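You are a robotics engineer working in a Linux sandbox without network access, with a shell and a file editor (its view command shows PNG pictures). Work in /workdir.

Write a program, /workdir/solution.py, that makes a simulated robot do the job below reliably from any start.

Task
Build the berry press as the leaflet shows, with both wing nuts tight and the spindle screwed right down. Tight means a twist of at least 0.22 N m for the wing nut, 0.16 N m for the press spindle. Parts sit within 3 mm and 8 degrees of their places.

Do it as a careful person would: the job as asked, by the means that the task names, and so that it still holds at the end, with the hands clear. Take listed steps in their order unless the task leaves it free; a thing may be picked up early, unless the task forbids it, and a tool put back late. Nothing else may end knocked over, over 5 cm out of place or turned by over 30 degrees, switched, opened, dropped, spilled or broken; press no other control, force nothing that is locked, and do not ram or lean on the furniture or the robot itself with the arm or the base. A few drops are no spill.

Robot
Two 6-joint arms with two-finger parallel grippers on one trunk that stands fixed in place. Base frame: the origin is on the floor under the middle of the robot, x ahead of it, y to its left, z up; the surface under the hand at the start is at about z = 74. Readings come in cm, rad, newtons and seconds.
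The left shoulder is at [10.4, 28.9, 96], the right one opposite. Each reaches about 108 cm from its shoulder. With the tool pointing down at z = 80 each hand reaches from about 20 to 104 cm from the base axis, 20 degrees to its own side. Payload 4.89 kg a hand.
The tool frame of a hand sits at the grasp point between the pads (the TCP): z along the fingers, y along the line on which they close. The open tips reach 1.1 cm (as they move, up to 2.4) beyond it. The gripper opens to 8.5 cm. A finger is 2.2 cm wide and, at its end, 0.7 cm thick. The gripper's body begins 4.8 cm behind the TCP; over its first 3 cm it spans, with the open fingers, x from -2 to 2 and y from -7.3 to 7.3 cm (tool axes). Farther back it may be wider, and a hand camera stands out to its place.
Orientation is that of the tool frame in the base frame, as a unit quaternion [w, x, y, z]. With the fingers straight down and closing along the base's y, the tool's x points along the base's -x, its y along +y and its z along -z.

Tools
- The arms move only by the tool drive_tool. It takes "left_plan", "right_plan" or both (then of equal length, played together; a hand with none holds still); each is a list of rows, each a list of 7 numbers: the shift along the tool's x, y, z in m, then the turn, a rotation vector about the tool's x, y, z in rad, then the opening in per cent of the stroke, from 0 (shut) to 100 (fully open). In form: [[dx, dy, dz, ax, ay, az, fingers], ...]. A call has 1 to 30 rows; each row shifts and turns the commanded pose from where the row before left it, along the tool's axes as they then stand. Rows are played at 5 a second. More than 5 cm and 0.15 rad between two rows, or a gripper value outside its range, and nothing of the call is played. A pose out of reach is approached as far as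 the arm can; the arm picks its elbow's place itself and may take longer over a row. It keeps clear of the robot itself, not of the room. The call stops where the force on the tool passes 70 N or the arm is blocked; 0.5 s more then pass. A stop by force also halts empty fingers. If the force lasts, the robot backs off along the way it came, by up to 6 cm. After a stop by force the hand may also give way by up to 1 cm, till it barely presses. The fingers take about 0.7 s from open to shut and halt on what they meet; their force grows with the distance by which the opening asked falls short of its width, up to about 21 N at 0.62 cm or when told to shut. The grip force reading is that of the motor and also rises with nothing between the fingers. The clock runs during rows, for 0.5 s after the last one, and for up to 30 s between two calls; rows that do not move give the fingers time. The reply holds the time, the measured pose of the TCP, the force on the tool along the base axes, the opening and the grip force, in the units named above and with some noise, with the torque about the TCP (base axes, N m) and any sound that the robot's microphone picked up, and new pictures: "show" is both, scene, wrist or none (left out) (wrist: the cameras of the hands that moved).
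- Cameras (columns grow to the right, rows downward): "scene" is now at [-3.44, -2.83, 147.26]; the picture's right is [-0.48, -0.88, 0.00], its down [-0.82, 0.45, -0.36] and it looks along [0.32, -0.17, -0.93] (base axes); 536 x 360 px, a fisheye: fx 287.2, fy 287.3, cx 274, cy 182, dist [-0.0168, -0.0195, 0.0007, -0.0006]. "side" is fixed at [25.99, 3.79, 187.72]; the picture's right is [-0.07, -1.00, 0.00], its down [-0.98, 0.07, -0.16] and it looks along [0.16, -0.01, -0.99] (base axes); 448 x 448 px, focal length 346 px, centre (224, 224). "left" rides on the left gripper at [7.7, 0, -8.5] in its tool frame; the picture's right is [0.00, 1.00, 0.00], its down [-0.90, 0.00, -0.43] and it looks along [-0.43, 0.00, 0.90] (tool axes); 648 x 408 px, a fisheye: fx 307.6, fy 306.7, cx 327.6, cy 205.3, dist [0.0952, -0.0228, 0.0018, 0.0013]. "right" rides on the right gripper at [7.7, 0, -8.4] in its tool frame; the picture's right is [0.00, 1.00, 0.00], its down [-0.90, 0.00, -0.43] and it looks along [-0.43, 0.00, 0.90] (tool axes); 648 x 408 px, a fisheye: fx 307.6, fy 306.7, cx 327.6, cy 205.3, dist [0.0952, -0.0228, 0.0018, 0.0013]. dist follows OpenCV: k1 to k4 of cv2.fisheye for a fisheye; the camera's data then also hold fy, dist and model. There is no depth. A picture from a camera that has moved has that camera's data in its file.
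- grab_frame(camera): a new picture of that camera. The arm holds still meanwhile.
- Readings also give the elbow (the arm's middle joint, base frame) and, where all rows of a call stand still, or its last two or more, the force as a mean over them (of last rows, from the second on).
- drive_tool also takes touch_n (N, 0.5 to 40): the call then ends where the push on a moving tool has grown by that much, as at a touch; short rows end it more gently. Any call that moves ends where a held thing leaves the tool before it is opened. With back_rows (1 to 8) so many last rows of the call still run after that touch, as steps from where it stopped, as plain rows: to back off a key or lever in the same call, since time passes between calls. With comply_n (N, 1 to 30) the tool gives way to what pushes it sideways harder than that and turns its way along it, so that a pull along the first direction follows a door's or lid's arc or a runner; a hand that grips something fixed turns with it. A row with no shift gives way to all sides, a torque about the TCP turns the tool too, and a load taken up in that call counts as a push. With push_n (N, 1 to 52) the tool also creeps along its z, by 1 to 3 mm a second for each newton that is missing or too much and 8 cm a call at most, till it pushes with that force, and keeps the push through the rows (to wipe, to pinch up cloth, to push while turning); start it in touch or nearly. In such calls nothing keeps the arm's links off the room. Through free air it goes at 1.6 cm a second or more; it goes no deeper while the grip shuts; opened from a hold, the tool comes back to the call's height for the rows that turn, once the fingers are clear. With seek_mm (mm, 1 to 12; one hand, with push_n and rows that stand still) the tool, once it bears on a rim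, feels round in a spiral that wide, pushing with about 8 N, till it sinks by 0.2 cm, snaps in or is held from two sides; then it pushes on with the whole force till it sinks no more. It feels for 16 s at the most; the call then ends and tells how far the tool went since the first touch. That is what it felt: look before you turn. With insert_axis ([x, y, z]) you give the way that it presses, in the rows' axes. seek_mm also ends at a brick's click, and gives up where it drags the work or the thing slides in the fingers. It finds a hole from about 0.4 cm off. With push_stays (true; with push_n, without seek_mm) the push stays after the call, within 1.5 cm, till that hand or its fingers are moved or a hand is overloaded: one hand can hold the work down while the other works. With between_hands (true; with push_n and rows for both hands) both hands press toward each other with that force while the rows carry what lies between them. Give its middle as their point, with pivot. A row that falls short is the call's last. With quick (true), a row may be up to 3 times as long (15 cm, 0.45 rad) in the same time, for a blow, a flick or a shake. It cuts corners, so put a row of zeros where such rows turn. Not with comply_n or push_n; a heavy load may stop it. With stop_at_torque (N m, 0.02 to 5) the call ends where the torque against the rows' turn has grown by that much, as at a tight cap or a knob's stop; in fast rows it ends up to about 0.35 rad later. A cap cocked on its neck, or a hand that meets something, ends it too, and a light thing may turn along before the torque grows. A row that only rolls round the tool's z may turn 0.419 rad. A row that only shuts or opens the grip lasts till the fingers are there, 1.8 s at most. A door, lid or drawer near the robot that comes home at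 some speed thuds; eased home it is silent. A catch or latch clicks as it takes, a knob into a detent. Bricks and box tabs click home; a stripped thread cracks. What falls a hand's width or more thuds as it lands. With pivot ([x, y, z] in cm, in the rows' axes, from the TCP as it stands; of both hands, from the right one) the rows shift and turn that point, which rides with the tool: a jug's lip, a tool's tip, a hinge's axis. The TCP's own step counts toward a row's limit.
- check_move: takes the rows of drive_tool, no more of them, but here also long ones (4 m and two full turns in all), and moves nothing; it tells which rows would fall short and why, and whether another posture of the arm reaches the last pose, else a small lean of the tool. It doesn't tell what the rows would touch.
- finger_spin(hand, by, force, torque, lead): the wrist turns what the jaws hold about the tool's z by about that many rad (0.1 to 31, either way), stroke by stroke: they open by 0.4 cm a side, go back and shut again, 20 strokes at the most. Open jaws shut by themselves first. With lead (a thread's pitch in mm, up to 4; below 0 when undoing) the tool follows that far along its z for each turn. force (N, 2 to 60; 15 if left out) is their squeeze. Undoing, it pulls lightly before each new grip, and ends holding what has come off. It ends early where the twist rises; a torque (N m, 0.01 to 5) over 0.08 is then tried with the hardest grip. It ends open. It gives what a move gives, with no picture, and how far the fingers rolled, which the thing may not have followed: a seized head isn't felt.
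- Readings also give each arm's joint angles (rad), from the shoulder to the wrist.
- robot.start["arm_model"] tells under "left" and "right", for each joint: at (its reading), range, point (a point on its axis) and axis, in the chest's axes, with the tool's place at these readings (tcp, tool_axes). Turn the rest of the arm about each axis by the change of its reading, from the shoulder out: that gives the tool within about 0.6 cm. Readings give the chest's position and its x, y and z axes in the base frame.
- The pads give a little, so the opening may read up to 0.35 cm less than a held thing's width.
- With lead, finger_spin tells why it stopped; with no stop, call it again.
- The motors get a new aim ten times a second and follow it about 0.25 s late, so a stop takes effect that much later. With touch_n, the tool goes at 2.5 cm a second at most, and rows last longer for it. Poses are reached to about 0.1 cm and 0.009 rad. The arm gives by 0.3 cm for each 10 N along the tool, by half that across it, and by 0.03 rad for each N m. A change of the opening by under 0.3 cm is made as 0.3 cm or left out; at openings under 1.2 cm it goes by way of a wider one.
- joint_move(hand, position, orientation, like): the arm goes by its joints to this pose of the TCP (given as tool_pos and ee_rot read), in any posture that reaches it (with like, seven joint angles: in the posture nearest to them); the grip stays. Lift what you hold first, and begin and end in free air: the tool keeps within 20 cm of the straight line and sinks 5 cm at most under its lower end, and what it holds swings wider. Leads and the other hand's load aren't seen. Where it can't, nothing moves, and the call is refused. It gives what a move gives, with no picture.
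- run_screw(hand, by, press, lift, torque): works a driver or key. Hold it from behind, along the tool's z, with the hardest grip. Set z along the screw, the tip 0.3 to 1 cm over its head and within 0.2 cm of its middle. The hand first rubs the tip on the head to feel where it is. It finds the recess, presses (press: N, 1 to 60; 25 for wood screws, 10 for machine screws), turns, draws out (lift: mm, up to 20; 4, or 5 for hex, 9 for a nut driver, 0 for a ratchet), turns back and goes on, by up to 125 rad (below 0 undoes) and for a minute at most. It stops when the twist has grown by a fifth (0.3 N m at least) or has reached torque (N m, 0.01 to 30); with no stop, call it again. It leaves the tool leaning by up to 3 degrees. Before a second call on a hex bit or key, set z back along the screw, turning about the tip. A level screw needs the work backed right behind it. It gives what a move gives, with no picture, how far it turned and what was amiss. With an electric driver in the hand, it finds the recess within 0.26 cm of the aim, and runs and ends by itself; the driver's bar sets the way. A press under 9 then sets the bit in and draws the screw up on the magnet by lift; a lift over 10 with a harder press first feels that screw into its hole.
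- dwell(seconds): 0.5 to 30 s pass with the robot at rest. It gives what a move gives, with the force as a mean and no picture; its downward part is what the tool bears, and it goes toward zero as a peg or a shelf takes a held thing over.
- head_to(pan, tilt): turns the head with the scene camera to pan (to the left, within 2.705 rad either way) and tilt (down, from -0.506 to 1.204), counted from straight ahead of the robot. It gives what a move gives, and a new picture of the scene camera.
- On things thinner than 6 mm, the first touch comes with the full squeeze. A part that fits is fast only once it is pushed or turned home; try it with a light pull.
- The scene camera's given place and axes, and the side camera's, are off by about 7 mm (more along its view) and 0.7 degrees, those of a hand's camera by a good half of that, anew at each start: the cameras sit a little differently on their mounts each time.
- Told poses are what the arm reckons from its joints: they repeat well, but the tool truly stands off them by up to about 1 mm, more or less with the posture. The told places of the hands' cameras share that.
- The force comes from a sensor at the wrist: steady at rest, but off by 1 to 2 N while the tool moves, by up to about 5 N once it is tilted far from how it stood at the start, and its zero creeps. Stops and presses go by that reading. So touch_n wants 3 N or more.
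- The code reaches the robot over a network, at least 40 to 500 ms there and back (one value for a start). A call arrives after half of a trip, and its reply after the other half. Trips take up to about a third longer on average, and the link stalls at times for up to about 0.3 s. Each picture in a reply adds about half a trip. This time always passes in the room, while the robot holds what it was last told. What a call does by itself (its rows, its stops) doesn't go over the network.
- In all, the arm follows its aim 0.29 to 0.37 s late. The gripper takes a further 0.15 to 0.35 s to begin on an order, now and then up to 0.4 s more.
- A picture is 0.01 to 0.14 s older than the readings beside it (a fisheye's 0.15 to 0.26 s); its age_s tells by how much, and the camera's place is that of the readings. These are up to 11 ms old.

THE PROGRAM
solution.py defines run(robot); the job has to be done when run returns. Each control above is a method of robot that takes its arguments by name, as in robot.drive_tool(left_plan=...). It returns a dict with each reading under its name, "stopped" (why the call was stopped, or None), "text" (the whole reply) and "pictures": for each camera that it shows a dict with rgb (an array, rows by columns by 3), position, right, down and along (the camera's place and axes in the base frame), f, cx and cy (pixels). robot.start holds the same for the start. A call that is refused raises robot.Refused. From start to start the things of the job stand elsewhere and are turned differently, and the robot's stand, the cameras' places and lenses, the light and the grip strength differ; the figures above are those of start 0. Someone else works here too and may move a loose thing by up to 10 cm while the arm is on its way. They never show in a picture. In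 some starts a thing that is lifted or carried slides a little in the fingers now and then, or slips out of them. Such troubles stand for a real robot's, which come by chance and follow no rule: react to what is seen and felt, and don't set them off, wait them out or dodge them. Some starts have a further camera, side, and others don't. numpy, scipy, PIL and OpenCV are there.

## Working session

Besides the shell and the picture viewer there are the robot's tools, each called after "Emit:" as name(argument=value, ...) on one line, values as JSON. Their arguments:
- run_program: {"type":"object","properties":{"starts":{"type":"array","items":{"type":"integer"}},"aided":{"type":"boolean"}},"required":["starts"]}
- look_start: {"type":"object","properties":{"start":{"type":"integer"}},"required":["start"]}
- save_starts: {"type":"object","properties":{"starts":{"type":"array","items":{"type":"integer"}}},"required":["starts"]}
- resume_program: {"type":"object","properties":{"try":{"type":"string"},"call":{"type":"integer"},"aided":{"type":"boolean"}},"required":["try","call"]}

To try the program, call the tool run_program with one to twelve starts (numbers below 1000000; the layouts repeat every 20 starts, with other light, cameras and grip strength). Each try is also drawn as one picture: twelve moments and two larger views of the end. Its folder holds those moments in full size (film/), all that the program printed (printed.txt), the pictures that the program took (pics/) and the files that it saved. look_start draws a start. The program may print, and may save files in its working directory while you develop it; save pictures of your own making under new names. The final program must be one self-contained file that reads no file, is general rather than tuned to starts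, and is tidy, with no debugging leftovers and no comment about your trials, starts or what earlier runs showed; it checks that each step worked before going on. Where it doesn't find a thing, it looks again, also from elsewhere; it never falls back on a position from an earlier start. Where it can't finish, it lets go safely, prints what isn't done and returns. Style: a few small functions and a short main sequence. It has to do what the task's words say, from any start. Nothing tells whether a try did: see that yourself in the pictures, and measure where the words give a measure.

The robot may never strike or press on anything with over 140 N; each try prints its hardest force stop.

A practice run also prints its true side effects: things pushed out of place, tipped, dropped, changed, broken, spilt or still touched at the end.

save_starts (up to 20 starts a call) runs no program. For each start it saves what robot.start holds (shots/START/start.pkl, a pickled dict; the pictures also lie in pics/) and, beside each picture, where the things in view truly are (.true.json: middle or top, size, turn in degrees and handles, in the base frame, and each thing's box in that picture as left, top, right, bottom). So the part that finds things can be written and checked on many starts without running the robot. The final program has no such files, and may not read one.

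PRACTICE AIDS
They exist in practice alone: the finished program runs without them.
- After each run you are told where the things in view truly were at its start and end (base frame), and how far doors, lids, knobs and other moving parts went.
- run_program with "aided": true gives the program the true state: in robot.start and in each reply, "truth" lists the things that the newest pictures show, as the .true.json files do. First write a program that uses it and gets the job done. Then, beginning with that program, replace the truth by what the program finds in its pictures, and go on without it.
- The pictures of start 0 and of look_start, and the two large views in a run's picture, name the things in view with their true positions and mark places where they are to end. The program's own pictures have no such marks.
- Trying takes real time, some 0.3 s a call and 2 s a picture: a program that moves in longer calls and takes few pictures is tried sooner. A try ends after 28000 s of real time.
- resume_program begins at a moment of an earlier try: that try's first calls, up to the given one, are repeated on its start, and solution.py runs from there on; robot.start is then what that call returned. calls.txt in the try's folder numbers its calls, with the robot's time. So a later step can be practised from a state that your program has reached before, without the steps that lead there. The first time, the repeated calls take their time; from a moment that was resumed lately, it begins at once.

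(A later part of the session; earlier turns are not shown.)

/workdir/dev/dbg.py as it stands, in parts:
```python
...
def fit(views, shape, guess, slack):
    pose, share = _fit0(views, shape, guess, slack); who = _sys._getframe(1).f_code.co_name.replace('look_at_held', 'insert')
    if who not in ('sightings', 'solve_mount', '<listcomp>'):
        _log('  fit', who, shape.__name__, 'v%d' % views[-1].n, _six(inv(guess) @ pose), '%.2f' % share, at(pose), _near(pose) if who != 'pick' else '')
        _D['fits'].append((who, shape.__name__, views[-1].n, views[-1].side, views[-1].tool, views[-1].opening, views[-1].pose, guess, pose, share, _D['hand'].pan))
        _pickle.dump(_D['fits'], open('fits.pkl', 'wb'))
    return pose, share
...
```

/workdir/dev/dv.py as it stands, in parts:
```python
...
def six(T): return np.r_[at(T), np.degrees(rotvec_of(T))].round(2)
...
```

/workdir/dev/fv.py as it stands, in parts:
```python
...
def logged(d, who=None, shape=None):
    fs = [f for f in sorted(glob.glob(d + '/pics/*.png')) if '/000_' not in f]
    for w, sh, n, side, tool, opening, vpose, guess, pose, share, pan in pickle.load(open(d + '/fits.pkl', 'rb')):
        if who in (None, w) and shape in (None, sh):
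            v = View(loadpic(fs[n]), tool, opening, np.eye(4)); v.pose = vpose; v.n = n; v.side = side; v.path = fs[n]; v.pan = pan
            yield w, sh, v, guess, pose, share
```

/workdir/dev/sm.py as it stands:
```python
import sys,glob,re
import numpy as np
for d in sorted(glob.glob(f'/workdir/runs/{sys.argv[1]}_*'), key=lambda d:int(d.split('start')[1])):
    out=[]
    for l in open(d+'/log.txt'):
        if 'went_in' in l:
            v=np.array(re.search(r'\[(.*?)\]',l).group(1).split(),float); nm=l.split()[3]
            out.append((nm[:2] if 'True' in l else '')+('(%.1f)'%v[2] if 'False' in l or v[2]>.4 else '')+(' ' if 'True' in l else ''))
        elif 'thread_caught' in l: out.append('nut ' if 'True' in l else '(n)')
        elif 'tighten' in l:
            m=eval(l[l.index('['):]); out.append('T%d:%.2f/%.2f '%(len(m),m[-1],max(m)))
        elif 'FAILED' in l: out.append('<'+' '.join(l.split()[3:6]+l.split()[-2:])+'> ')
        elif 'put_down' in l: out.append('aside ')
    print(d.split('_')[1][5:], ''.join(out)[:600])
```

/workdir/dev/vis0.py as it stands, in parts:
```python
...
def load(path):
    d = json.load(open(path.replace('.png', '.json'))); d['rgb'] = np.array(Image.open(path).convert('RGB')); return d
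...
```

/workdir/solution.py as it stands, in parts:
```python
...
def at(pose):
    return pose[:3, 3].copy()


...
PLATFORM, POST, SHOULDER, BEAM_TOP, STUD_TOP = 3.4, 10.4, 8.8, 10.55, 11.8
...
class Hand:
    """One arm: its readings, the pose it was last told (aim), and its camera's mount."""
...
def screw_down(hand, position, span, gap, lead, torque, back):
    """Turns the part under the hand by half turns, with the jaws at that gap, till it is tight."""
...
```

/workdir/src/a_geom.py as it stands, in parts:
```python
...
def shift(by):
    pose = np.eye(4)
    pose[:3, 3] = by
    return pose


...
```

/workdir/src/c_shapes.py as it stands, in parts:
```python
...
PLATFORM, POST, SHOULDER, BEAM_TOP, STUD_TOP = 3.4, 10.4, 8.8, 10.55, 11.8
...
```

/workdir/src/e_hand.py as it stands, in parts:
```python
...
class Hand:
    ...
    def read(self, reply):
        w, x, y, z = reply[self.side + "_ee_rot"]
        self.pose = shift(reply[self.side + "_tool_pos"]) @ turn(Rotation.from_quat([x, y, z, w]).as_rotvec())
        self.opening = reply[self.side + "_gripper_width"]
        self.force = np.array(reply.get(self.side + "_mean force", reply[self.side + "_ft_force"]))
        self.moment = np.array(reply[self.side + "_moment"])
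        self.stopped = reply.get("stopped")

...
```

```bash
cd /workdir && python dev/sm.py 019; grep -n "beam\|nut" runs/019_start53/log.txt | head -5; awk '$1>800' runs/019_start53/log.txt | cut -c1-220 | grep -v "force \[" | head -70
```

```text
50 st st st st (2.1)(2.0)(2.0)(2.2)st st st st pl <the hoop is was #244> ho(1.0) be nut T20:0.36/0.36 nut T6:0.31/0.31 sp T8:0.25/0.25 
51 st st st (2.3)(2.7)(2.2)(2.6)(2.1)(2.0)(2.6)(2.1)(2.9)(2.8)<the stave doesn't in #181> st aside (2.1)(2.1)st st st st <the stave is was #282> <the fingers missed stave #288> <the fingers missed stave #294> st pl ho(0.9) be nut T10:0.35/0.35 nut T19:0.34/0.34 sp T7:0.25/0.25 
52 st (2.1)(2.4)st st (1.9)(1.9)(1.9)(1.9)st st <the stave slipped out #192> st st <the fingers missed stave #244> <the fingers missed stave #250> <the fingers missed stave #256> <the stave is was #259> <the stave is was #262> st pl ho(0.9) be nut T7:0.34/0.34 nut T19:0.33/0.33 sp T7:0.21/0.21 
53 st st st st st st st st pl ho(0.9) be nut T25:0.83/0.83 (n)(n)(n)(n)(n)(n)(n)(n)(n)(n)<the wing nut in #591> wi aside <there is no taken #670> 
54 st st st st st st st st pl ho(0.9) be wi aside nut T25:0.59/0.59 nut T20:0.58/0.58 sp T8:0.26/0.26 
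55 st st st st st st st st pl ho(0.8) be nut T20:0.60/0.60 nut T22:0.60/0.60 sp T7:0.25/0.25 
56 st (2.0)(2.4)st st st (2.0)(2.0)st st st st pl ho(0.8) be nut T10:0.32/0.32 nut T5:0.31/0.31 sp T10:0.27/0.27 
57 st st (2.5)(1.9)(1.7)st st st st st st pl (1.3)(1.6)ho(1.1) be wi aside nut T21:0.40/0.40 (n)nut T7:0.37/0.37 sp T8:0.24/0.24 
58 st (2.0)st st st st st st st pl ho(0.9) be wi aside nut T6:0.33/0.33 nut T6:0.35/0.35 sp T6:0.23/0.23 
59 st st (1.9)st st st st st st pl ho(0.9) be (n)(n)nut T27:0.65/0.65 (n)(n)(n)nut T9:0.32/0.32 sp T7:0.22/0.22 
75: 423.3   fit pick beam_edges v70 [-0.05  0.04  0.02  0.    0.   -0.01] 0.92 [ 36.34 -10.03  74.02] 
76: 430.3 pick #243 ('beam', 'right', 2.99, 0.0)
77: 436.5   fit insert beam_edges v72 [ 0.02 -0.01 -0.01 -0.04 -0.67  0.31] 0.67 [56.85 -6.41 91.04] T beam [56.9, -6.3, 92.1] -5.0 0
78: 442.4 went_in #250 beam True [ 0.04  0.02  0.06 -0.07 -0.4  -0.05] F [-0.1 -0.4  2.1]
79: 445.4   fit check_seat beam_edges v73 [ 0.08  0.05  0.08 -0.43  0.03 -0.23] 0.69 [56.83 -6.38 86.2 ] T beam [56.9, -6.4, 87.3] -5.0 0
 803.4 thread_caught #438 False [  0.34   0.28   0.62   0.26  -0.58 -20.84]
 806.9   fit insert nut_edges v86 [-0.06  0.06  0.21 -0.76  5.8   3.37] 0.46 [67.18 -7.15 90.91] T nut [67.3, -7.1, 91.9] 106.0 15
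 828.3 thread_caught #457 False [   0.19    0.08    0.04   13.12    1.24 -129.85]
 834.8   fit insert nut_edges v88 [-0.11 -0.01 -0.02 -0.37  7.65  2.72] 0.33 [67.05 -7.19 90.55] T nut [67.3, -7.2, 91.8] 106.0 23
 855.5 thread_caught #476 False [   0.23   -0.01   -0.11   17.05    0.78 -129.91]
 861.9   fit insert nut_edges v90 [-0.19 -0.   -0.07 -0.25 10.67  2.66] 0.40 [67.   -7.13 90.56] T nut [67.3, -7.2, 91.9] 107.0 30
 883.1 thread_caught #495 False [   0.55    0.16    0.03   24.03   -0.06 -129.24]
 889.8   fit insert nut_edges v92 [-0.09 -0.07 -0.2  -0.02  2.97  2.52] 0.36 [67.07 -7.27 90.46] T nut [67.4, -7.2, 91.9] 107.0 26
 910.6 thread_caught #514 False [  -0.05    0.2     0.22    6.6    -0.22 -131.17]
 916.9   fit insert nut_edges v94 [ 0.    0.01 -0.52  0.04 -0.61 -5.07] 0.36 [67.12 -7.32 90.1 ] T nut [67.3, -7.2, 91.9] 107.0 26
 937.8 thread_caught #533 False [   0.13    0.15   -0.28   -1.8    -0.29 -139.17]
 944.0   fit insert nut_edges v96 [-0.1  -0.03 -0.03 -0.02  8.04  0.33] 0.33 [66.98 -7.21 90.55] T nut [67.2, -7.2, 91.8] 107.0 26
 965.1 thread_caught #552 False [   0.06    0.06    0.05   18.41    0.25 -132.08]
 971.4   fit insert nut_edges v98 [ 0.03 -0.01 -0.47 -0.02 -1.97 -6.2 ] 0.35 [67.08 -7.33 90.17] T nut [67.3, -7.2, 91.9] 106.0 26
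 992.7 thread_caught #571 False [  -0.3     0.17    0.12   -5.65   -0.16 -140.05]
 999.0   fit insert nut_edges v100 [0.3  0.01 0.15 0.16 5.92 4.82] 0.24 [67.11 -7.56 90.76] T nut [67.3, -7.1, 91.7] 105.0 25
1020.7 thread_caught #590 False [   0.11   -0.09    0.08   -0.48    0.17 -134.27]
1025.2 insert FAILED the wing nut doesn't go in #591
1030.8   fit insert nut_edges v102 [-0.07 -0.04 -0.19 -0.14  4.97  4.83] 0.25 [ 37.77 -35.83  75.71] T nut [38.1, -36.3, 77.2] 38.0 62
1034.4 went_in #597 wing nut True [ 0.02  0.04  0.05 -0.01 -0.26  0.15] F [-3.6  1.8  9.4]
1037.4 put_down #599 
1057.6 sightings #609 PAN v106 []
1057.6 sightings #609 RACK v106 [[58.7, 20.0, 64.8], [77.8, -23.9, 90.0], [84.0, 4.0, 1.2], [83.8, -29.9, -0.1]]
1057.6 sightings #609 NUT v106 [[37.0, -35.9, 1.3], [67.8, -16.0, 77.0]]
1057.6 sightings #609 SPINDLE v106 [[53.2, -50.8, -80.0]]
1057.6 sightings #609 BLOCK v106 [[57.8, -47.1, -3.6], [75.7, -16.0, -0.1], [76.9, 5.5, 0.6]]
1067.7 sightings #613 NUT v107 []
1086.2 sightings #623 PAN v111 []
1086.2 sightings #623 RACK v111 [[58.7, 20.0, 64.9], [83.8, 4.0, -0.5], [24.1, -32.7, 90.2], [24.1, -37.9, 90.0]]
1086.2 sightings #623 NUT v111 [[37.9, -36.0, 8.1]]
1086.2 sightings #623 SPINDLE v111 [[52.9, -51.0, -85.1]]
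1086.2 sightings #623 BLOCK v111 [[57.8, -47.0, -3.7], [83.4, 6.0, -0.8]]
1095.7 sightings #627 NUT v112 []
1115.7 sightings #637 PAN v116 []
1115.7 sightings #637 RACK v116 [[58.7, 20.0, 64.8], [83.8, 4.0, -0.3], [71.3, 64.6, 80.3], [77.3, 4.1, -0.7]]
1115.7 sightings #637 NUT v116 [[37.9, -36.0, 6.2]]
1115.7 sightings #637 SPINDLE v116 [[53.4, -50.9, -81.4]]
1115.7 sightings #637 BLOCK v116 [[57.8, -47.0, -3.4], [82.5, 6.1, -0.5]]
1124.9 sightings #641 NUT v117 []
1143.9 sightings #651 PAN v121 []
1143.9 sightings #651 RACK v121 [[58.8, 20.0, 64.9], [77.8, -24.0, 90.0], [84.0, 4.1, 1.6], [78.0, -2.1, 89.8]]
1143.9 sightings #651 NUT v121 [[38.5, -35.3, 52.8], [78.6, -27.6, 119.1]]
1143.9 sightings #651 SPINDLE v121 [[53.3, -51.1, -81.5]]
1143.9 sightings #651 BLOCK v121 [[57.8, -47.1, -4.0]]
1153.4 sightings #655 NUT v122 []
1172.3 sightings #665 PAN v126 []
1172.3 sightings #665 RACK v126 [[58.7, 20.0, 64.9], [84.0, -29.6, 0.1], [84.1, 4.1, -0.4], [78.1, -1.8, 89.7], [78.0, -13.6, 89.5]]
1172.3 sightings #665 NUT v126 [[44.7, 1.5, 19.5]]
1172.3 sightings #665 SPINDLE v126 [[53.3, -51.3, -90.3]]
1172.3 sightings #665 BLOCK v126 [[57.8, -47.1, -3.8], [75.8, -31.7, 0.7]]
1185.6 sightings #670 NUT v127 []
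1185.6 mount FAILED there is no such part to be seen and taken #670
1192.2 end
```

```bash
cd /workdir && awk '$1>445 && $1<805' runs/019_start53/log.txt | cut -c1-260 | grep -v "force \["; grep -h tighten runs/019_start5{4,5,9,0}/log.txt | cut -c1-260
```

```text
 445.4   fit check_seat beam_edges v73 [ 0.08  0.05  0.08 -0.43  0.03 -0.23] 0.69 [56.83 -6.38 86.2 ] T beam [56.9, -6.4, 87.3] -5.0 0
 451.6 sightings #257 NUT v74 [[41.0, -46.1, 145.8], [37.7, -35.8, 40.1]]
 458.3   fit pick nut_edges v75 [ 0.01  0.02 -0.01  0.    0.   -0.06] 0.80 [ 41.05 -46.13  73.99] 
 465.2 pick #263 ('wing nut', 'right', 4.36, 0.0)
 471.6   fit insert nut_edges v77 [-0.11  0.03 -0.7   0.32  2.88  0.73] 0.81 [46.43 -5.48 90.04] T nut [46.5, -5.5, 91.1] 116.0 3
 483.7 thread_caught #276 True [   0.12    0.01    0.09    5.89   -1.33 -134.51]
 661.2    #336 ['stopped in row 22 (right hand): the torque grew by the amount asked; the commanded pose is now the measured on']
 713.2    #376 ['stopped in row 2 (right hand): the held thing left the tool; the commanded pose is now the measured one']
 729.1 tighten #386 True [0.04, 0.05, 0.12, 0.1, 0.12, 0.05, 0.07, 0.09, 0.15, 0.23, 0.23, 0.27, 0.1, 0.13, 0.04, 0.09, 0.1, 0.17, 0.25, 0.02, 0.08, 0.05, 0.05, 0.17, 0.83]
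 732.0 screw_down #388 
 732.0   fit check_seat nut_edges v78 [ 0.13  0.13  0.03 -1.68 -0.67 -1.17] 0.84 [46.5  -5.42 87.9 ] T nut [46.5, -5.3, 89.1] 4.0 0
 737.8 sightings #393 NUT v79 [[37.7, -35.8, 40.3]]
 743.2   fit pick nut_edges v80 [-0.04  0.04 -0.01  0.    0.    0.15] 0.90 [ 37.78 -35.84  73.96] 
 750.2 pick #399 ('wing nut', 'right', 4.36, 0.0)
 756.5   fit insert nut_edges v82 [-0.02 -0.01  0.03  0.49 -0.57 -0.65] 0.83 [67.05 -7.29 90.69] T nut [67.1, -7.2, 91.8] 105.0 0
 777.5 thread_caught #419 False [  -0.01    0.08   -0.01   -1.83   -1.02 -134.74]
 783.9   fit insert nut_edges v84 [ 0.   -0.02  0.08  0.65 -0.59 -0.49] 0.83 [67.12 -7.34 90.67] T nut [67.1, -7.3, 91.8] 104.0 0
 789.1    #426 ['stopped in row 4 (right hand): the torque grew by the amount asked; the commanded pose is now the measured one']
 803.4 thread_caught #438 False [  0.34   0.28   0.62   0.26  -0.58 -20.84]
 751.3 tighten #413 True [0.02, 0.09, 0.13, 0.15, 0.17, 0.2, 0.23, 0.02, 0.1, 0.18, 0.28, 0.1, 0.26, 0.01, 0.01, 0.04, 0.17, 0.02, 0.11, 0.22, 0.08, 0.25, 0.0, 0.01, 0.59]
1059.4 tighten #553 True [0.05, 0.12, 0.15, 0.17, 0.21, 0.23, 0.01, 0.12, 0.23, 0.01, 0.0, -0.01, 0.03, 0.57, 0.02, 0.13, 0.01, 0.12, 0.24, 0.58]
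1250.5 tighten #633 True [0.15, 0.16, 0.19, 0.2, 0.2, 0.22, 0.23, 0.26]
 818.1 tighten #382 True [0.03, 0.01, 0.06, 0.02, 0.02, 0.08, 0.02, 0.11, 0.02, 0.04, 0.01, 0.11, 0.23, 0.04, 0.14, 0.09, 0.02, 0.21, 0.54, 0.6]
1142.4 tighten #514 True [0.02, 0.03, 0.12, 0.18, 0.22, 0.02, 0.02, 0.14, 0.07, 0.06, 0.09, 0.04, 0.16, 0.25, 0.09, 0.21, 0.02, 0.05, 0.16, 0.12, 0.55, 0.6]
1347.7 tighten #592 True [0.16, 0.15, 0.19, 0.19, 0.22, 0.22, 0.25]
 726.9 tighten #436 True [0.04, 0.11, 0.12, 0.17, 0.19, 0.2, 0.22, -0.01, 0.07, 0.19, -0.01, -0.02, -0.01, 0.01, 0.0, 0.03, 0.06, 0.17, 0.26, -0.01, 0.03, 0.22, 0.14, 0.22, 0.2, -0.01, 0.65]
1029.3 tighten #599 True [0.0, 0.12, 0.15, -0.01, -0.02, 0.06, 0.17, 0.26, 0.32]
1221.2 tighten #678 True [0.13, 0.14, 0.15, 0.18, 0.2, 0.2, 0.22]
 821.5 tighten #420 True [0.01, 0.05, 0.15, 0.17, 0.21, 0.2, 0.23, 0.24, 0.0, 0.21, 0.0, 0.02, 0.01, 0.01, 0.02, 0.11, 0.0, 0.09, 0.25, 0.36]
1064.3 tighten #520 True [-0.01, 0.09, 0.15, 0.19, 0.21, 0.31]
1264.2 tighten #600 True [0.12, 0.15, 0.16, 0.16, 0.18, 0.21, 0.22, 0.25]
```

```bash
cd /workdir && sed -n '300,400p' runs/019_start53/calls.txt | cut -c1-200 | awk 'NR%4==0'
```

```text
303 563.0 s drive_tool
307 575.1 s drive_tool
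311 588.3 s drive_tool
315 595.3 s drive_tool
319 609.9 s drive_tool
323 622.6 s drive_tool
327 634.9 s drive_tool
331 648.7 s drive_tool
335 655.9 s drive_tool
339 664.6 s drive_tool
343 669.4 s drive_tool
347 674.9 s drive_tool
351 680.1 s drive_tool
355 685.0 s drive_tool
359 689.7 s drive_tool
363 695.4 s drive_tool
367 701.4 s drive_tool
371 706.1 s drive_tool
375 711.5 s drive_tool
379 718.0 s drive_tool
383 724.1 s drive_tool
387 730.5 s drive_tool
391 736.1 s drive_tool
395 743.2 s drive_tool
399 750.2 s drive_tool
```

```bash
cd /workdir && cat dev/fv.py dev/mont.py; ls runs/019_start53/pics | grep png | sed -n '76,90p'
```

```text
# usage: fv.py out.png who shape rundirs...   (draws logged fits)
exec(open('/workdir/dev/dv.py').read())
def logged(d, who=None, shape=None):
    fs = [f for f in sorted(glob.glob(d + '/pics/*.png')) if '/000_' not in f]
    for w, sh, n, side, tool, opening, vpose, guess, pose, share, pan in pickle.load(open(d + '/fits.pkl', 'rb')):
        if who in (None, w) and shape in (None, sh):
            v = View(loadpic(fs[n]), tool, opening, np.eye(4)); v.pose = vpose; v.n = n; v.side = side; v.path = fs[n]; v.pan = pan
            yield w, sh, v, guess, pose, share
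import sys
from PIL import Image
# usage: mont.py out cols scale rot files...
out,cols,sc,rot=sys.argv[1],int(sys.argv[2]),float(sys.argv[3]),int(sys.argv[4])
ims=[Image.open(f).convert('RGB') for f in sys.argv[5:]]
ims=[i.rotate(rot).resize((int(i.width*sc),int(i.height*sc)),Image.LANCZOS) for i in ims]
w=max(i.width for i in ims);h=max(i.height for i in ims)
M=Image.new('RGB',(w*cols,h*((len(ims)+cols-1)//cols)))
for k,i in enumerate(ims): M.paste(i,((k%cols)*w,(k//cols)*h))
M.save(out)
284_right.png
286_right.png
291_right.png
296_right.png
299_right.png
305_right.png
307_right.png
437_right.png
441_right.png
444_right.png
450_right.png
452_right.png
470_right.png
472_right.png
490_right.png
```

```bash
cd /workdir && p=runs/019_start53/pics; python dev/mont.py dev/o.png 2 1 180 $p/307_right.png $p/437_right.png $p/450_right.png $p/452_right.png; cat runs/019_start53/printed.txt | tail -5; ls runs/019_start53/film
```

```text
Trying again: the wing nut doesn't go in.
Stopped at 'second wing nut': there is no such part to be seen and taken. Not done: second wing nut, spindle
00_0s.png
01_47s.png
02_88s.png
03_133s.png
04_194s.png
05_272s.png
06_427s.png
07_588s.png
08_765s.png
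09_894s.png
10_1045s.png
11_1192s.png
```

View /workdir/dev/o.png

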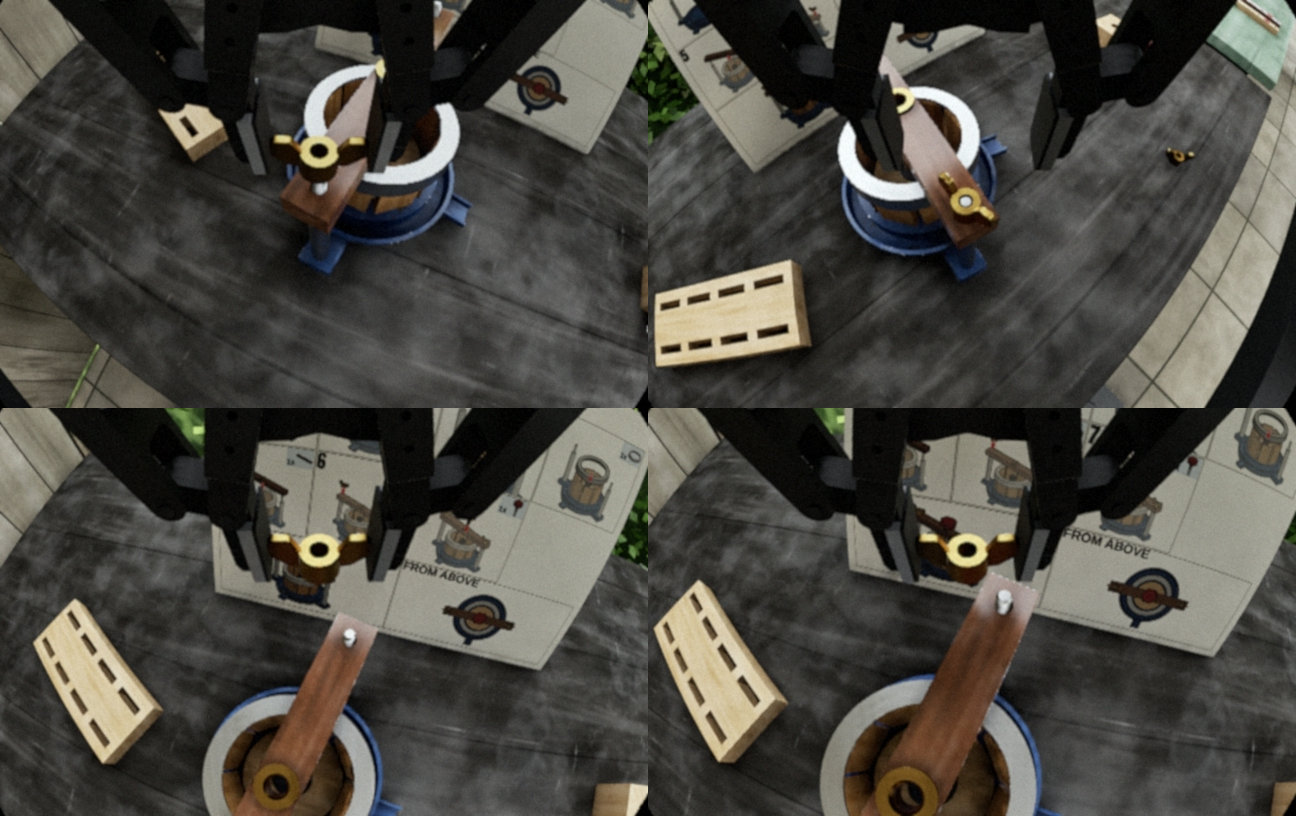

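```bash
cd /workdir && cat > dev/t10.py <<'E'
exec(open('/workdir/dev/fv.py').read())
def job(d):
    out=[]
    for w,sh,v,guess,pose,share in logged(d):
        if sh in('nut_edges','spindle_edges') and w in('check_seat','insert') or (sh=='beam_edges' and w=='check_seat'):
            g=v.pan@shift(SHOULDER*Z); p,s=fit([v],beam_edges,g,[.4,.4,.1,0,0,.05]); q=six(inv(g)@p)
            out.append('%s%s[%.2f %.2f %.1f|%.2f]'%(w[0],sh[0],q[0],q[1],q[5],s))
    return d[-2:]+' '+' '.join(out[:9])
from multiprocessing import Pool
for l in Pool(2).map(job,sorted(glob.glob('runs/019_*'))): print(l)
E
python dev/t10.py
```

```text
50 cb[-0.06 -0.01 0.2|0.60] in[-0.06 -0.01 0.1|0.76] cn[-0.10 -0.04 0.1|0.69] in[-0.05 0.03 0.0|0.70] cn[-0.44 -0.09 0.1|0.45] is[-0.08 0.07 0.1|0.64] cs[-0.07 0.05 0.0|0.57] cs[-0.09 -0.05 -0.1|0.39]
51 cb[-0.14 0.01 0.2|0.69] in[-0.13 -0.09 0.3|0.48] cn[0.03 -0.00 -0.1|0.72] in[0.01 0.00 -0.3|0.54] cn[-0.05 -0.01 0.2|0.51] is[0.04 0.04 0.3|0.72] cs[0.02 0.13 0.3|0.66] cs[-0.48 0.06 0.3|0.27]
52 cb[0.06 0.01 0.0|0.65] in[0.04 -0.09 -0.0|0.71] cn[0.01 -0.14 -0.1|0.59] in[0.04 -0.04 0.1|0.52] cn[0.14 -0.01 0.2|0.61] is[-0.02 -0.08 0.2|0.58] cs[-0.03 -0.08 0.1|0.47] cs[0.69 -0.05 0.3|0.33]
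53 cb[-0.08 -0.06 -0.2|0.69] in[-0.08 -0.07 -0.2|0.59] cn[-0.09 0.92 -5.9|0.61] in[-0.06 0.96 -6.0|0.67] in[-0.06 0.99 -5.9|0.68] in[0.49 0.62 3.2|0.21] in[-0.09 1.00 -6.0|0.69] in[-0.06 0.99 -6.0|0.71] in[-0.07 0.99 -6.0|0.68]
54 cb[0.05 -0.04 -0.3|0.70] in[0.00 0.00 -0.0|0.00] in[0.06 0.01 -0.3|0.70] cn[0.01 -0.04 -0.3|0.71] in[0.06 -0.02 -0.4|0.62] cn[0.06 -0.03 -0.5|0.57] is[0.03 0.02 -0.5|0.59] cs[0.03 -0.01 -0.5|0.52] cs[0.25 -0.05 -0.5|0.34]
55 cb[0.00 -0.01 -0.1|0.62] in[0.03 -0.00 -0.1|0.77] cn[-0.04 -0.05 -0.3|0.64] in[0.03 0.08 -0.3|0.74] cn[0.06 0.02 0.1|0.73] is[0.03 0.03 -0.1|0.64] cs[0.02 0.00 -0.3|0.59] cs[0.41 -0.07 -0.2|0.37]
56 cb[-0.00 0.02 0.1|0.62] in[-0.09 0.05 0.1|0.72] cn[-0.07 0.03 -0.2|0.64] in[-0.08 -0.03 0.0|0.71] cn[0.13 -0.10 0.2|0.46] is[-0.08 0.04 -0.1|0.65] cs[-0.02 -0.03 -0.1|0.54] cs[-0.09 0.02 -0.1|0.36]
57 cb[-0.09 -0.05 -0.0|0.57] in[0.00 0.00 0.0|0.00] in[-0.01 -0.09 -0.1|0.81] cn[-0.05 -0.04 -0.1|0.70] in[-0.06 -0.07 -0.2|0.78] in[-0.06 -0.08 -0.2|0.76] cn[-0.06 -0.09 -0.3|0.40] is[-0.07 -0.07 -0.2|0.68] cs[-0.06 -0.06 -0.2|0.57]
58 cb[0.04 -0.03 0.2|0.58] in[0.00 0.00 -0.0|0.00] in[0.05 0.01 0.2|0.80] cn[0.02 -0.01 -0.0|0.57] in[0.04 -0.02 0.1|0.77] cn[0.13 -0.01 0.2|0.51] is[0.05 0.03 0.2|0.62] cs[0.05 -0.01 0.2|0.51] cs[0.45 -0.03 0.2|0.30]
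59 cb[-0.01 0.07 0.1|0.69] in[-0.02 -0.13 -0.1|0.79] in[-0.02 -0.13 -0.1|0.77] in[-0.02 -0.14 -0.1|0.79] cn[0.04 -0.09 0.1|0.70] in[0.06 0.32 -0.1|0.70] in[0.04 0.34 0.1|0.68] in[0.01 0.34 0.1|0.71] in[0.05 0.29 0.1|0.71]
```

```bash
cd /workdir && grep -h tighten runs/01[2-9]_*/log.txt | sed 's/.*True//; s/0\.//g; s/,//g' | awk '{print NF, $0}' | sort -n | cut -c1-150
```

```text
5  [0 12 17 21 3]
5  [03 11 16 22 31]
5  [03 18 21 24 32]
6  [-01 01 08 2 24 35]
6  [-01 09 15 19 21 31]
6  [0 01 08 25 3 35]
6  [01 02 08 17 24 33]
6  [14 15 18 2 22 23]
7  [0 04 17 23 23 24 34]
7  [01 04 13 01 01 25 37]
7  [11 12 14 15 17 19 21]
7  [11 13 16 18 2 22 24]
7  [13 14 15 18 2 2 22]
7  [13 15 17 18 2 22 25]
7  [14 17 19 21 22 23 27]
7  [15 17 18 2 21 23 25]
7  [16 15 19 19 22 22 25]
8  [05 13 16 19 23 25 29 31]
8  [12 14 16 18 17 19 2 23]
8  [12 15 16 16 18 21 22 25]
8  [14 16 17 17 19 2 22 24]
8  [15 16 19 2 2 22 23 26]
9  [0 12 15 -01 -02 06 17 26 32]
9  [03 02 1 19 23 25 28 29 34]
10  [02 01 12 21 22 23 26 12 29 35]
10  [07 13 15 17 17 22 22 24 29 32]
10  [09 13 13 2 22 24 28 28 0 31]
10  [13 15 16 19 19 22 22 24 23 27]
13  [-01 -02 -01 07 07 -01 -01 09 22 -02 21 52 52]
15  [-03 04 12 12 16 19 21 -01 11 -04 -02 -01 03 18 55]
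16  [-01 -01 01 12 05 22 -02 02 18 -01 2 5 11 13 5 66]
16  [02 02 03 04 18 03 01 04 16 05 21 0 14 01 49 68]
16  [06 14 16 18 21 0 08 23 0 0 -04 -02 -01 06 19 56]
19  [-01 04 16 18 23 25 25 27 04 2 -01 -01 -01 0 -01 0 06 2 33]
19  [03 03 11 2 0 -01 01 02 01 11 23 03 03 02 01 02 05 21 34]
20  [01 05 15 17 21 2 23 24 0 21 0 02 01 01 02 11 0 09 25 36]
20  [03 01 06 02 02 08 02 11 02 04 01 11 23 04 14 09 02 21 54 6]
20  [05 12 15 17 21 23 01 12 23 01 0 -01 03 57 02 13 01 12 24 58]
21  [-01 0 02 13 24 05 15 -01 0 0 01 0 08 19 0 0 01 04 0 27 4]
22  [02 03 12 18 22 02 02 14 07 06 09 04 16 25 09 21 02 05 16 12 55 6]
25  [02 09 13 15 17 2 23 02 1 18 28 1 26 01 01 04 17 02 11 22 08 25 0 01 59]
25  [04 05 12 1 12 05 07 09 15 23 23 27 1 13 04 09 1 17 25 02 08 05 05 17 83]
27  [04 11 12 17 19 2 22 -01 07 19 -01 -02 -01 01 0 03 06 17 26 -01 03 22 14 22 2 -01 65]
29 1185.4 tighten #573 False [04 03 03 04 04 04 04 03 -06 03 03 04 05 03 05 04 02 01 04 03 03 05 03 04 04]
```

```bash
cd /workdir && cat > dev/x9.py <<'E'
import numpy as np
def run(robot):
    f = open('log.txt', 'w')
    g = 100 * 2.6 / 8.5
    def show(tag, r):
        t = {}
        for x in r.get('truth') or []:
            if x['name'] in ('press pan', 'press beam') or x['name'] == 'wing nut' and x['centre'][2] > 85: t[x['name'][-3:]] = (x['centre'], x['yaw'])
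        print(tag, r['time_s'], r['right_moment'], r['right_ft_force'], r['right_gripper_width'], r['right_grip_force'], r['right_joint angles'][-1], t, (r.get('stopped') or '')[:50], [l for l in r['text'].split('\n') if 'sound' in l or 'heard' in l], file=f, flush=True)
    show('start', robot.start)
    for k in range(26):
        r = robot.drive_tool(right_plan=[[0, 0, 0, 0, 0, 0.025, g]], show='wrist'); show('T%d' % k, r)
        ms = []
        for j in range(4):
            r = robot.drive_tool(right_plan=[[0, 0, 0, 0, 0, 0, g]]); ms.append((r['right_moment'][2], r['right_gripper_width']))
        print('      ', ms, file=f)
E
cp dev/x9.py solution.py; sed -n '330,340p' runs/019_start53/calls.txt
```

```text
330 640.2 s drive_tool
331 648.7 s drive_tool
332 650.4 s drive_tool
333 653.1 s drive_tool
334 654.2 s drive_tool
335 655.9 s drive_tool
336 661.2 s drive_tool
337 662.3 s drive_tool
338 663.6 s drive_tool
339 664.6 s drive_tool
340 665.9 s drive_tool
```

Emit:
resume_program(try="019_start53", call=336, aided=true)

```text
start 53: the program ran to its end; ended at 814 s after 130 calls; force stops 0; side effects: bp nut1 is still touched; picture: runs/020_start53/film.png
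truly, at the start (base frame, cm): press pan middle [56.7, -7.6, 81.6], turned -5.0 degrees; pressing plate middle [37.1, 9.7, 76.8], turned 104.0 degrees; oak stave middle [59.5, 28.0, 78.6], turned -115.0 degrees; oak stave middle [57.4, 23.4, 78.6], turned -115.0 degrees; oak stave middle [55.3, 18.9, 78.6], turned -115.0 degrees; oak stave middle [53.2, 14.4, 78.6], turned -115.0 degrees; oak stave middle [64.2, 25.8, 78.6], turned -115.0 degrees; oak stave middle [62.1, 21.3, 78.6], turned -115.0 degrees; oak stave middle [60.0, 16.7, 78.6], turned -115.0 degrees; oak stave middle [57.9, 12.2, 78.6], turned -115.0 degrees; steel hoop middle [50.2, -30.3, 74.9], turned -178.0 degrees; press beam middle [36.4, -9.9, 75.1], turned 71.0 degrees; wing nut middle [37.8, -35.8, 75.1], turned 40.0 degrees; wing nut middle [41.1, -46.1, 75.1], turned 145.0 degrees; press spindle middle [52.9, -48.0, 75.8], turned 144.0 degrees; stave rack middle [58.7, 20.1, 75.2], turned -115.0 degrees
truly, at the end (base frame, cm): press pan middle [56.5, -8.5, 81.6], turned -11.0 degrees; pressing plate middle [56.7, -7.4, 80.2], turned 85.0 degrees; oak stave middle [55.7, -12.3, 79.4], turned 169.0 degrees; oak stave middle [52.4, -10.2, 79.4], turned 124.0 degrees; oak stave middle [61.8, -8.2, 79.4], turned 79.0 degrees; oak stave middle [51.6, -6.2, 79.4], turned 79.0 degrees; oak stave middle [53.8, -3.0, 79.4], turned -146.0 degrees; oak stave middle [57.6, -2.2, 79.4], turned 169.0 degrees; oak stave middle [61.0, -4.3, 79.4], turned 125.0 degrees; oak stave middle [59.6, -11.5, 79.4], turned -146.0 degrees; steel hoop middle [56.8, -7.4, 82.8], turned 170.0 degrees; press beam middle [56.8, -7.3, 87.3], turned -11.0 degrees; wing nut middle [37.8, -35.8, 75.1], turned 40.0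 degrees; wing nut middle [46.5, -5.3, 89.1], turned 4.0 degrees; press spindle middle [52.9, -48.0, 75.8], turned 144.0 degrees; stave rack middle [58.7, 20.1, 75.2], turned -115.0 degrees
```

```bash
cd /workdir && sed "s/'//g; s/, /,/g" runs/020_start53/log.txt | sed 's/eam: ([^)]*),//' | cut -c1-230
```

```text
start 661.2 [0.11,0.0,0.03] [-0.3,0.6,1.0] 2.63 0.3 0.581 {pan: ([56.5,-8.5,81.6],-11.0),nut: ([46.5,-5.3,89.1],34.0)} stopped in row 22 (right hand): the torque grew by []
T0 662.2 [0.04,0.02,0.06] [-0.7,3.9,0.5] 2.66 1.4 0.607 {pan: ([56.5,-8.5,81.6],-11.0),nut: ([46.5,-5.3,89.1],34.0)}  []
       [(0.06,2.66),(0.07,2.66),(0.06,2.66),(0.07,2.66)]
T1 668.0 [0.08,-0.06,0.05] [-1.5,2.2,0.5] 2.63 1.1 0.634 {pan: ([56.5,-8.5,81.6],-11.0),nut: ([46.5,-5.3,89.1],34.0)}  []
       [(0.06,2.63),(0.05,2.63),(0.05,2.63),(0.05,2.63)]
T2 673.6 [0.09,0.09,0.09] [-3.3,4.4,1.1] 2.66 1.8 0.658 {pan: ([56.5,-8.5,81.6],-11.0),nut: ([46.5,-5.3,89.1],34.0)}  []
       [(0.09,2.66),(0.08,2.66),(0.08,2.66),(0.08,2.66)]
T3 679.1 [0.1,0.05,0.11] [-2.4,4.1,0.8] 2.66 2.8 0.674 {pan: ([56.5,-8.5,81.6],-11.0),nut: ([46.5,-5.3,89.1],34.0)}  []
       [(0.1,2.66),(0.1,2.66),(0.1,2.66),(0.09,2.66)]
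T4 685.7 [0.07,0.06,0.07] [-1.5,2.0,1.2] 2.63 1.0 0.702 {pan: ([56.5,-8.5,81.6],-11.0),nut: ([46.5,-5.3,89.1],28.0)}  []
       [(0.06,2.63),(0.04,2.63),(0.06,2.63),(0.04,2.63)]
T5 691.3 [0.08,0.03,0.04] [-1.1,1.3,0.0] 2.63 0.8 0.733 {pan: ([56.5,-8.5,81.6],-11.0),nut: ([46.5,-5.3,89.1],28.0)}  []
       [(0.05,2.63),(0.05,2.63),(0.04,2.63),(0.04,2.63)]
T6 696.9 [0.11,0.04,0.07] [-0.5,3.5,-0.1] 2.66 1.3 0.756 {pan: ([56.5,-8.5,81.6],-11.0),nut: ([46.5,-5.3,89.1],28.0)}  []
       [(0.08,2.66),(0.07,2.66),(0.08,2.66),(0.08,2.66)]
T7 702.5 [0.12,0.09,0.11] [-2.6,4.4,0.8] 2.66 1.5 0.775 {pan: ([56.5,-8.5,81.6],-11.0),nut: ([46.5,-5.3,89.1],28.0)}  []
       [(0.09,2.66),(0.1,2.66),(0.1,2.66),(0.1,2.66)]
T8 709.1 [0.05,-0.04,0.02] [-0.5,0.2,0.1] 2.92 0.2 0.799 {pan: ([56.5,-8.5,81.6],-11.0),nut: ([46.5,-5.3,89.1],24.0)}  []
       [(0.06,2.66),(0.06,2.66),(0.06,2.66),(0.06,2.66)]
T9 714.8 [0.09,-0.01,0.06] [-0.4,4.0,-0.3] 2.66 2.3 0.831 {pan: ([56.5,-8.5,81.6],-11.0),nut: ([46.5,-5.3,89.1],24.0)}  []
       [(0.06,2.66),(0.06,2.66),(0.05,2.66),(0.05,2.66)]
T10 720.4 [0.08,0.0,0.12] [-2.7,4.2,0.0] 2.74 2.7 0.853 {pan: ([56.5,-8.5,81.6],-11.0),nut: ([46.5,-5.3,89.1],24.0)}  []
       [(0.11,2.74),(0.11,2.74),(0.11,2.74),(0.11,2.74)]
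T11 726.7 [0.02,0.01,0.04] [-0.9,2.0,0.7] 3.02 0.7 0.88 {pan: ([56.5,-8.5,81.6],-11.0),nut: ([46.5,-5.3,89.1],21.0)}  []
       [(0.1,2.74),(0.09,2.74),(0.09,2.74),(0.09,2.74)]
T12 732.2 [0.14,0.0,0.08] [-0.7,5.2,0.4] 2.74 2.7 0.906 {pan: ([56.5,-8.5,81.6],-11.0),nut: ([46.5,-5.3,89.1],21.0)}  []
       [(0.06,2.74),(0.07,2.74),(0.08,2.74),(0.07,2.74)]
T13 738.4 [0.13,0.03,0.53] [0.1,5.8,1.9] 2.23 16.9 0.918 {pan: ([56.5,-8.5,81.6],-11.0),nut: ([46.5,-5.3,89.1],14.0)}  []
       [(0.02,2.77),(0.03,2.77),(0.03,2.77),(0.03,2.77)]
T14 743.9 [-0.03,-0.04,0.03] [-1.0,1.7,0.7] 2.77 0.3 0.956 {pan: ([56.5,-8.5,81.6],-11.0),nut: ([46.5,-5.3,89.1],14.0)}  []
       [(0.02,2.77),(0.02,2.77),(0.02,2.77),(0.02,2.77)]
T15 750.1 [0.14,-0.04,0.1] [0.9,6.1,0.3] 2.59 2.4 0.979 {pan: ([56.5,-8.5,81.6],-11.0),nut: ([46.5,-5.3,89.1],14.0)}  []
       [(0.09,2.56),(0.09,2.56),(0.09,2.56),(0.08,2.56)]
T16 755.7 [0.07,-0.04,0.13] [-0.2,4.3,0.0] 2.59 2.5 1.0 {pan: ([56.5,-8.5,81.6],-11.0),nut: ([46.5,-5.3,89.1],14.0)}  []
       [(0.13,2.59),(0.11,2.59),(0.13,2.59),(0.12,2.59)]
T17 761.2 [0.14,0.04,0.21] [-1.8,7.1,0.5] 2.66 4.8 1.019 {pan: ([56.5,-8.5,81.6],-11.0),nut: ([46.5,-5.3,89.1],14.0)}  []
       [(0.22,2.66),(0.2,2.66),(0.2,2.66),(0.2,2.66)]
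T18 766.9 [0.16,-0.11,0.43] [-2.9,3.4,0.3] 2.74 5.4 1.04 {pan: ([56.5,-8.5,81.6],-11.0),nut: ([46.5,-5.3,89.1],14.0)}  []
       [(0.36,2.74),(0.32,2.74),(0.29,2.74),(0.27,2.74)]
T19 772.4 [0.13,-0.16,0.52] [-2.8,3.7,0.7] 2.81 6.7 1.068 {pan: ([56.5,-8.5,81.6],-11.0),nut: ([46.5,-5.3,89.1],13.0)}  []
       [(0.07,2.59),(0.07,2.59),(0.07,2.59),(0.07,2.59)]
T20 779.4 [0.02,0.01,0.15] [-0.4,0.4,-0.2] 2.66 2.9 1.101 {pan: ([56.5,-8.5,81.6],-11.0),nut: ([46.5,-5.3,89.1],10.0)}  []
       [(0.16,2.66),(0.16,2.66),(0.14,2.66),(0.14,2.66)]
T21 785.0 [0.03,0.02,0.31] [-0.5,-0.3,0.3] 2.77 4.3 1.119 {pan: ([56.5,-8.5,81.6],-11.0),nut: ([46.5,-5.3,89.1],10.0)}  []
       [(0.28,2.77),(0.25,2.77),(0.24,2.77),(0.23,2.77)]
T22 791.0 [0.03,-0.03,0.58] [-0.5,-0.3,0.5] 2.77 17.5 1.136 {pan: ([56.5,-8.5,81.6],-11.0),nut: ([46.5,-5.3,89.1],9.0)}  []
       [(0.57,2.66),(0.12,2.66),(0.12,2.66),(0.11,2.66)]
T23 797.1 [0.05,-0.04,0.25] [-0.2,0.0,0.4] 2.74 3.1 1.162 {pan: ([56.5,-8.5,81.6],-11.0),nut: ([46.5,-5.3,89.1],7.0)}  []
       [(0.24,2.74),(0.22,2.74),(0.22,2.74),(0.21,2.74)]
T24 803.5 [0.05,-0.02,0.58] [-1.2,-0.3,0.4] 2.77 18.0 1.182 {pan: ([56.5,-8.5,81.6],-11.0),nut: ([46.5,-5.3,89.1],6.0)}  []
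       [(0.54,2.74),(0.19,2.77),(0.0,2.99),(0.06,2.66)]
T25 809.8 [-0.02,-0.09,0.23] [-0.6,0.0,0.3] 2.74 3.3 1.215 {pan: ([56.5,-8.5,81.6],-11.0),nut: ([46.5,-5.3,89.1],4.0)}  []
       [(0.21,2.74),(0.22,2.74),(0.21,2.74),(0.22,2.74)]
```

```bash
cd /workdir && python - <<'E'
import pickle, numpy as np
fits=pickle.load(open('runs/019_start53/fits.pkl','rb'))
pan=[f for f in fits if f[3]=='right'][-1][-1]
am=pickle.load(open('shots/13/start.pkl','rb'))['arm_model']
am={s:{k:np.array(v).tolist() for k,v in m.items()} for s,m in am.items() if s in('left','right')}
open('dev/x10.py','w').write('''
def run(robot):
    robot.start["arm_model"] = {s: {k: np.array(v) for k, v in m.items()} for s, m in %r.items()}
    f = open('log.txt', 'w')
    class R:
        start = robot.start
        def drive_tool(s, **kw):
            r = robot.drive_tool(show='wrist', **kw); t = {}
            for x in r.get('truth') or []:
                if x['name'] in ('press pan',) or x['name'] == 'wing nut' and x['centre'][2] > 85: t[x['name'][-3:]] = (x['centre'], x['yaw'], x['tilt'])
            print(len(kw['right_plan']), r['time_s'], r['right_tool_pos'], r['right_moment'], r['right_ft_force'], r['right_gripper_width'], r['right_grip_force'], r['right_joint angles'][-1], t, (r.get('stopped') or '')[:50], file=f, flush=True)
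            return r
    hand = Hand(R(), 'right'); hand.gap = 0; hand.pan = np.array(%r)
    seat = hand.pan @ shift([POST, 0, BEAM_TOP])
    screw_down(hand, at(seat) + 3.0 * Z, 4.4, 2.6, 0.0, 0.3, back=4.1)
''' % (am, pan.tolist()))
print(pan@[10.4,0,10.55,1])
E
cat src/*.py dev/x10.py > solution.py
```

```text
[46.3870791  -5.56714374 87.87188582  1.        ]
```

Emit:
resume_program(try="019_start53", call=276, aided=true)

```text
start 53: the program ran to its end; ended at 712 s after 90 calls; force stops 0; side effects: none; picture: runs/021_start53/film.png
truly, at the start (base frame, cm): press pan middle [56.7, -7.6, 81.6], turned -5.0 degrees; pressing plate middle [37.1, 9.7, 76.8], turned 104.0 degrees; oak stave middle [59.5, 28.0, 78.6], turned -115.0 degrees; oak stave middle [57.4, 23.4, 78.6], turned -115.0 degrees; oak stave middle [55.3, 18.9, 78.6], turned -115.0 degrees; oak stave middle [53.2, 14.4, 78.6], turned -115.0 degrees; oak stave middle [64.2, 25.8, 78.6], turned -115.0 degrees; oak stave middle [62.1, 21.3, 78.6], turned -115.0 degrees; oak stave middle [60.0, 16.7, 78.6], turned -115.0 degrees; oak stave middle [57.9, 12.2, 78.6], turned -115.0 degrees; steel hoop middle [50.2, -30.3, 74.9], turned -178.0 degrees; press beam middle [36.4, -9.9, 75.1], turned 71.0 degrees; wing nut middle [37.8, -35.8, 75.1], turned 40.0 degrees; wing nut middle [41.1, -46.1, 75.1], turned 145.0 degrees; press spindle middle [52.9, -48.0, 75.8], turned 144.0 degrees; stave rack middle [58.7, 20.1, 75.2], turned -115.0 degrees
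truly, at the end (base frame, cm): press pan middle [56.7, -8.2, 81.6], turned -11.0 degrees; pressing plate middle [56.7, -6.9, 80.2], turned 87.0 degrees; oak stave middle [55.8, -12.1, 79.4], turned 169.0 degrees; oak stave middle [52.6, -9.8, 79.4], turned 124.0 degrees; oak stave middle [62.0, -8.0, 79.4], turned 79.0 degrees; oak stave middle [51.8, -5.9, 79.4], turned 78.0 degrees; oak stave middle [54.1, -2.6, 79.4], turned -146.0 degrees; oak stave middle [57.9, -1.9, 79.4], turned 169.0 degrees; oak stave middle [61.2, -4.1, 79.4], turned 124.0 degrees; oak stave middle [59.9, -11.3, 79.4], turned -146.0 degrees; steel hoop middle [56.9, -7.1, 82.8], turned 173.0 degrees; press beam middle [57.0, -7.1, 87.3], turned -11.0 degrees; wing nut middle [37.8, -35.8, 75.1], turned 40.0 degrees; wing nut middle [46.7, -4.9, 89.1], turned 26.0 degrees; press spindle middle [52.9, -48.0, 75.8], turned 144.0 degrees; stave rack middle [58.7, 20.1, 75.2], turned -115.0 degrees
```

```bash
cd /workdir && sed "s/'//g; s/, /,/g" runs/021_start53/log.txt | awk '{k=$0; sub(/.*pan:/,"",k); sub(/nut.*/,"",k); if (k!=last || NR<10) {if(!p)print prev; print; p=1} else p=0; last=k; prev=$0}' | cut -c1-200 | head -50
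```

```text
1 485.8 [46.39,-5.49,91.8] [-0.04,-0.03,0.01] [-0.2,0.3,0.5] 5.83 0.1 2.426 {pan: ([56.7,-7.6,81.6],-5.0,0),nut: ([46.4,-5.5,89.8],-20.0,0)} 
11 489.0 [46.44,-5.58,91.86] [0.03,-0.04,-0.01] [-0.2,-0.1,0.2] 5.83 0.0 -1.676 {pan: ([56.7,-7.6,81.6],-5.0,0),nut: ([46.4,-5.5,89.8],-20.0,0)} 
1 490.2 [46.45,-5.61,90.94] [-0.03,-0.01,0.01] [-0.1,0.2,0.7] 5.83 0.0 -1.695 {pan: ([56.7,-7.6,81.6],-5.0,0),nut: ([46.4,-5.5,89.8],-20.0,0)} 
1 492.0 [46.44,-5.62,90.94] [0.02,-0.07,0.01] [-0.5,-0.1,0.7] 2.63 0.1 -1.695 {pan: ([56.7,-7.6,81.6],-5.0,0),nut: ([46.4,-5.5,89.8],-20.0,0)} 
30 499.9 [46.4,-5.59,90.9] [0.0,-0.06,0.04] [-0.4,0.7,0.3] 2.66 0.4 1.6 {pan: ([56.7,-7.6,81.6],-5.0,0),nut: ([46.4,-5.5,89.7],161.0,0)} 
1 501.5 [46.41,-5.59,90.9] [0.0,-0.05,0.01] [-0.4,0.0,0.5] 5.87 0.0 1.602 {pan: ([56.7,-7.6,81.6],-5.0,0),nut: ([46.4,-5.5,89.7],161.0,0)} 
9 504.4 [46.4,-5.64,90.9] [0.04,-0.07,0.0] [-0.5,-0.2,0.5] 5.87 0.0 -1.698 {pan: ([56.7,-7.6,81.6],-5.0,0),nut: ([46.4,-5.5,89.7],161.0,0)} 
1 505.6 [46.4,-5.65,90.91] [0.04,-0.07,0.01] [-0.5,-0.3,0.4] 5.87 0.1 -1.693 {pan: ([56.7,-7.6,81.6],-5.0,0),nut: ([46.4,-5.5,89.7],161.0,0)} 
1 507.4 [46.4,-5.65,90.91] [0.06,0.0,0.0] [0.0,-0.3,0.4] 2.56 0.1 -1.693 {pan: ([56.7,-7.6,81.6],-5.0,0),nut: ([46.4,-5.5,89.7],161.0,0)} 
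1 671.4 [46.4,-5.55,90.89] [0.02,0.04,0.05] [0.3,0.0,-0.1] 2.63 1.3 0.529 {pan: ([56.7,-7.6,81.6],-5.0,0),nut: ([46.4,-5.5,89.1],41.0,0)} 
2 672.9 [46.36,-5.28,90.93] [0.19,-0.03,0.07] [-1.1,7.6,0.3] 2.74 4.2 0.529 {pan: ([56.7,-8.1,81.6],-12.0,0),nut: ([46.7,-4.8,89.1],37.0,0)} 
2 699.5 [46.17,-5.17,90.93] [0.25,0.17,0.23] [-6.1,10.2,0.0] 2.74 4.2 0.771 {pan: ([56.7,-8.1,81.6],-12.0,0),nut: ([46.7,-4.8,89.1],31.0,0)} 
1 701.5 [46.2,-5.16,90.94] [0.33,0.04,0.28] [-4.5,13.0,-0.4] 2.66 15.4 0.796 {pan: ([56.7,-8.2,81.6],-11.0,0),nut: ([46.7,-4.9,89.1],29.0,0)} 
```

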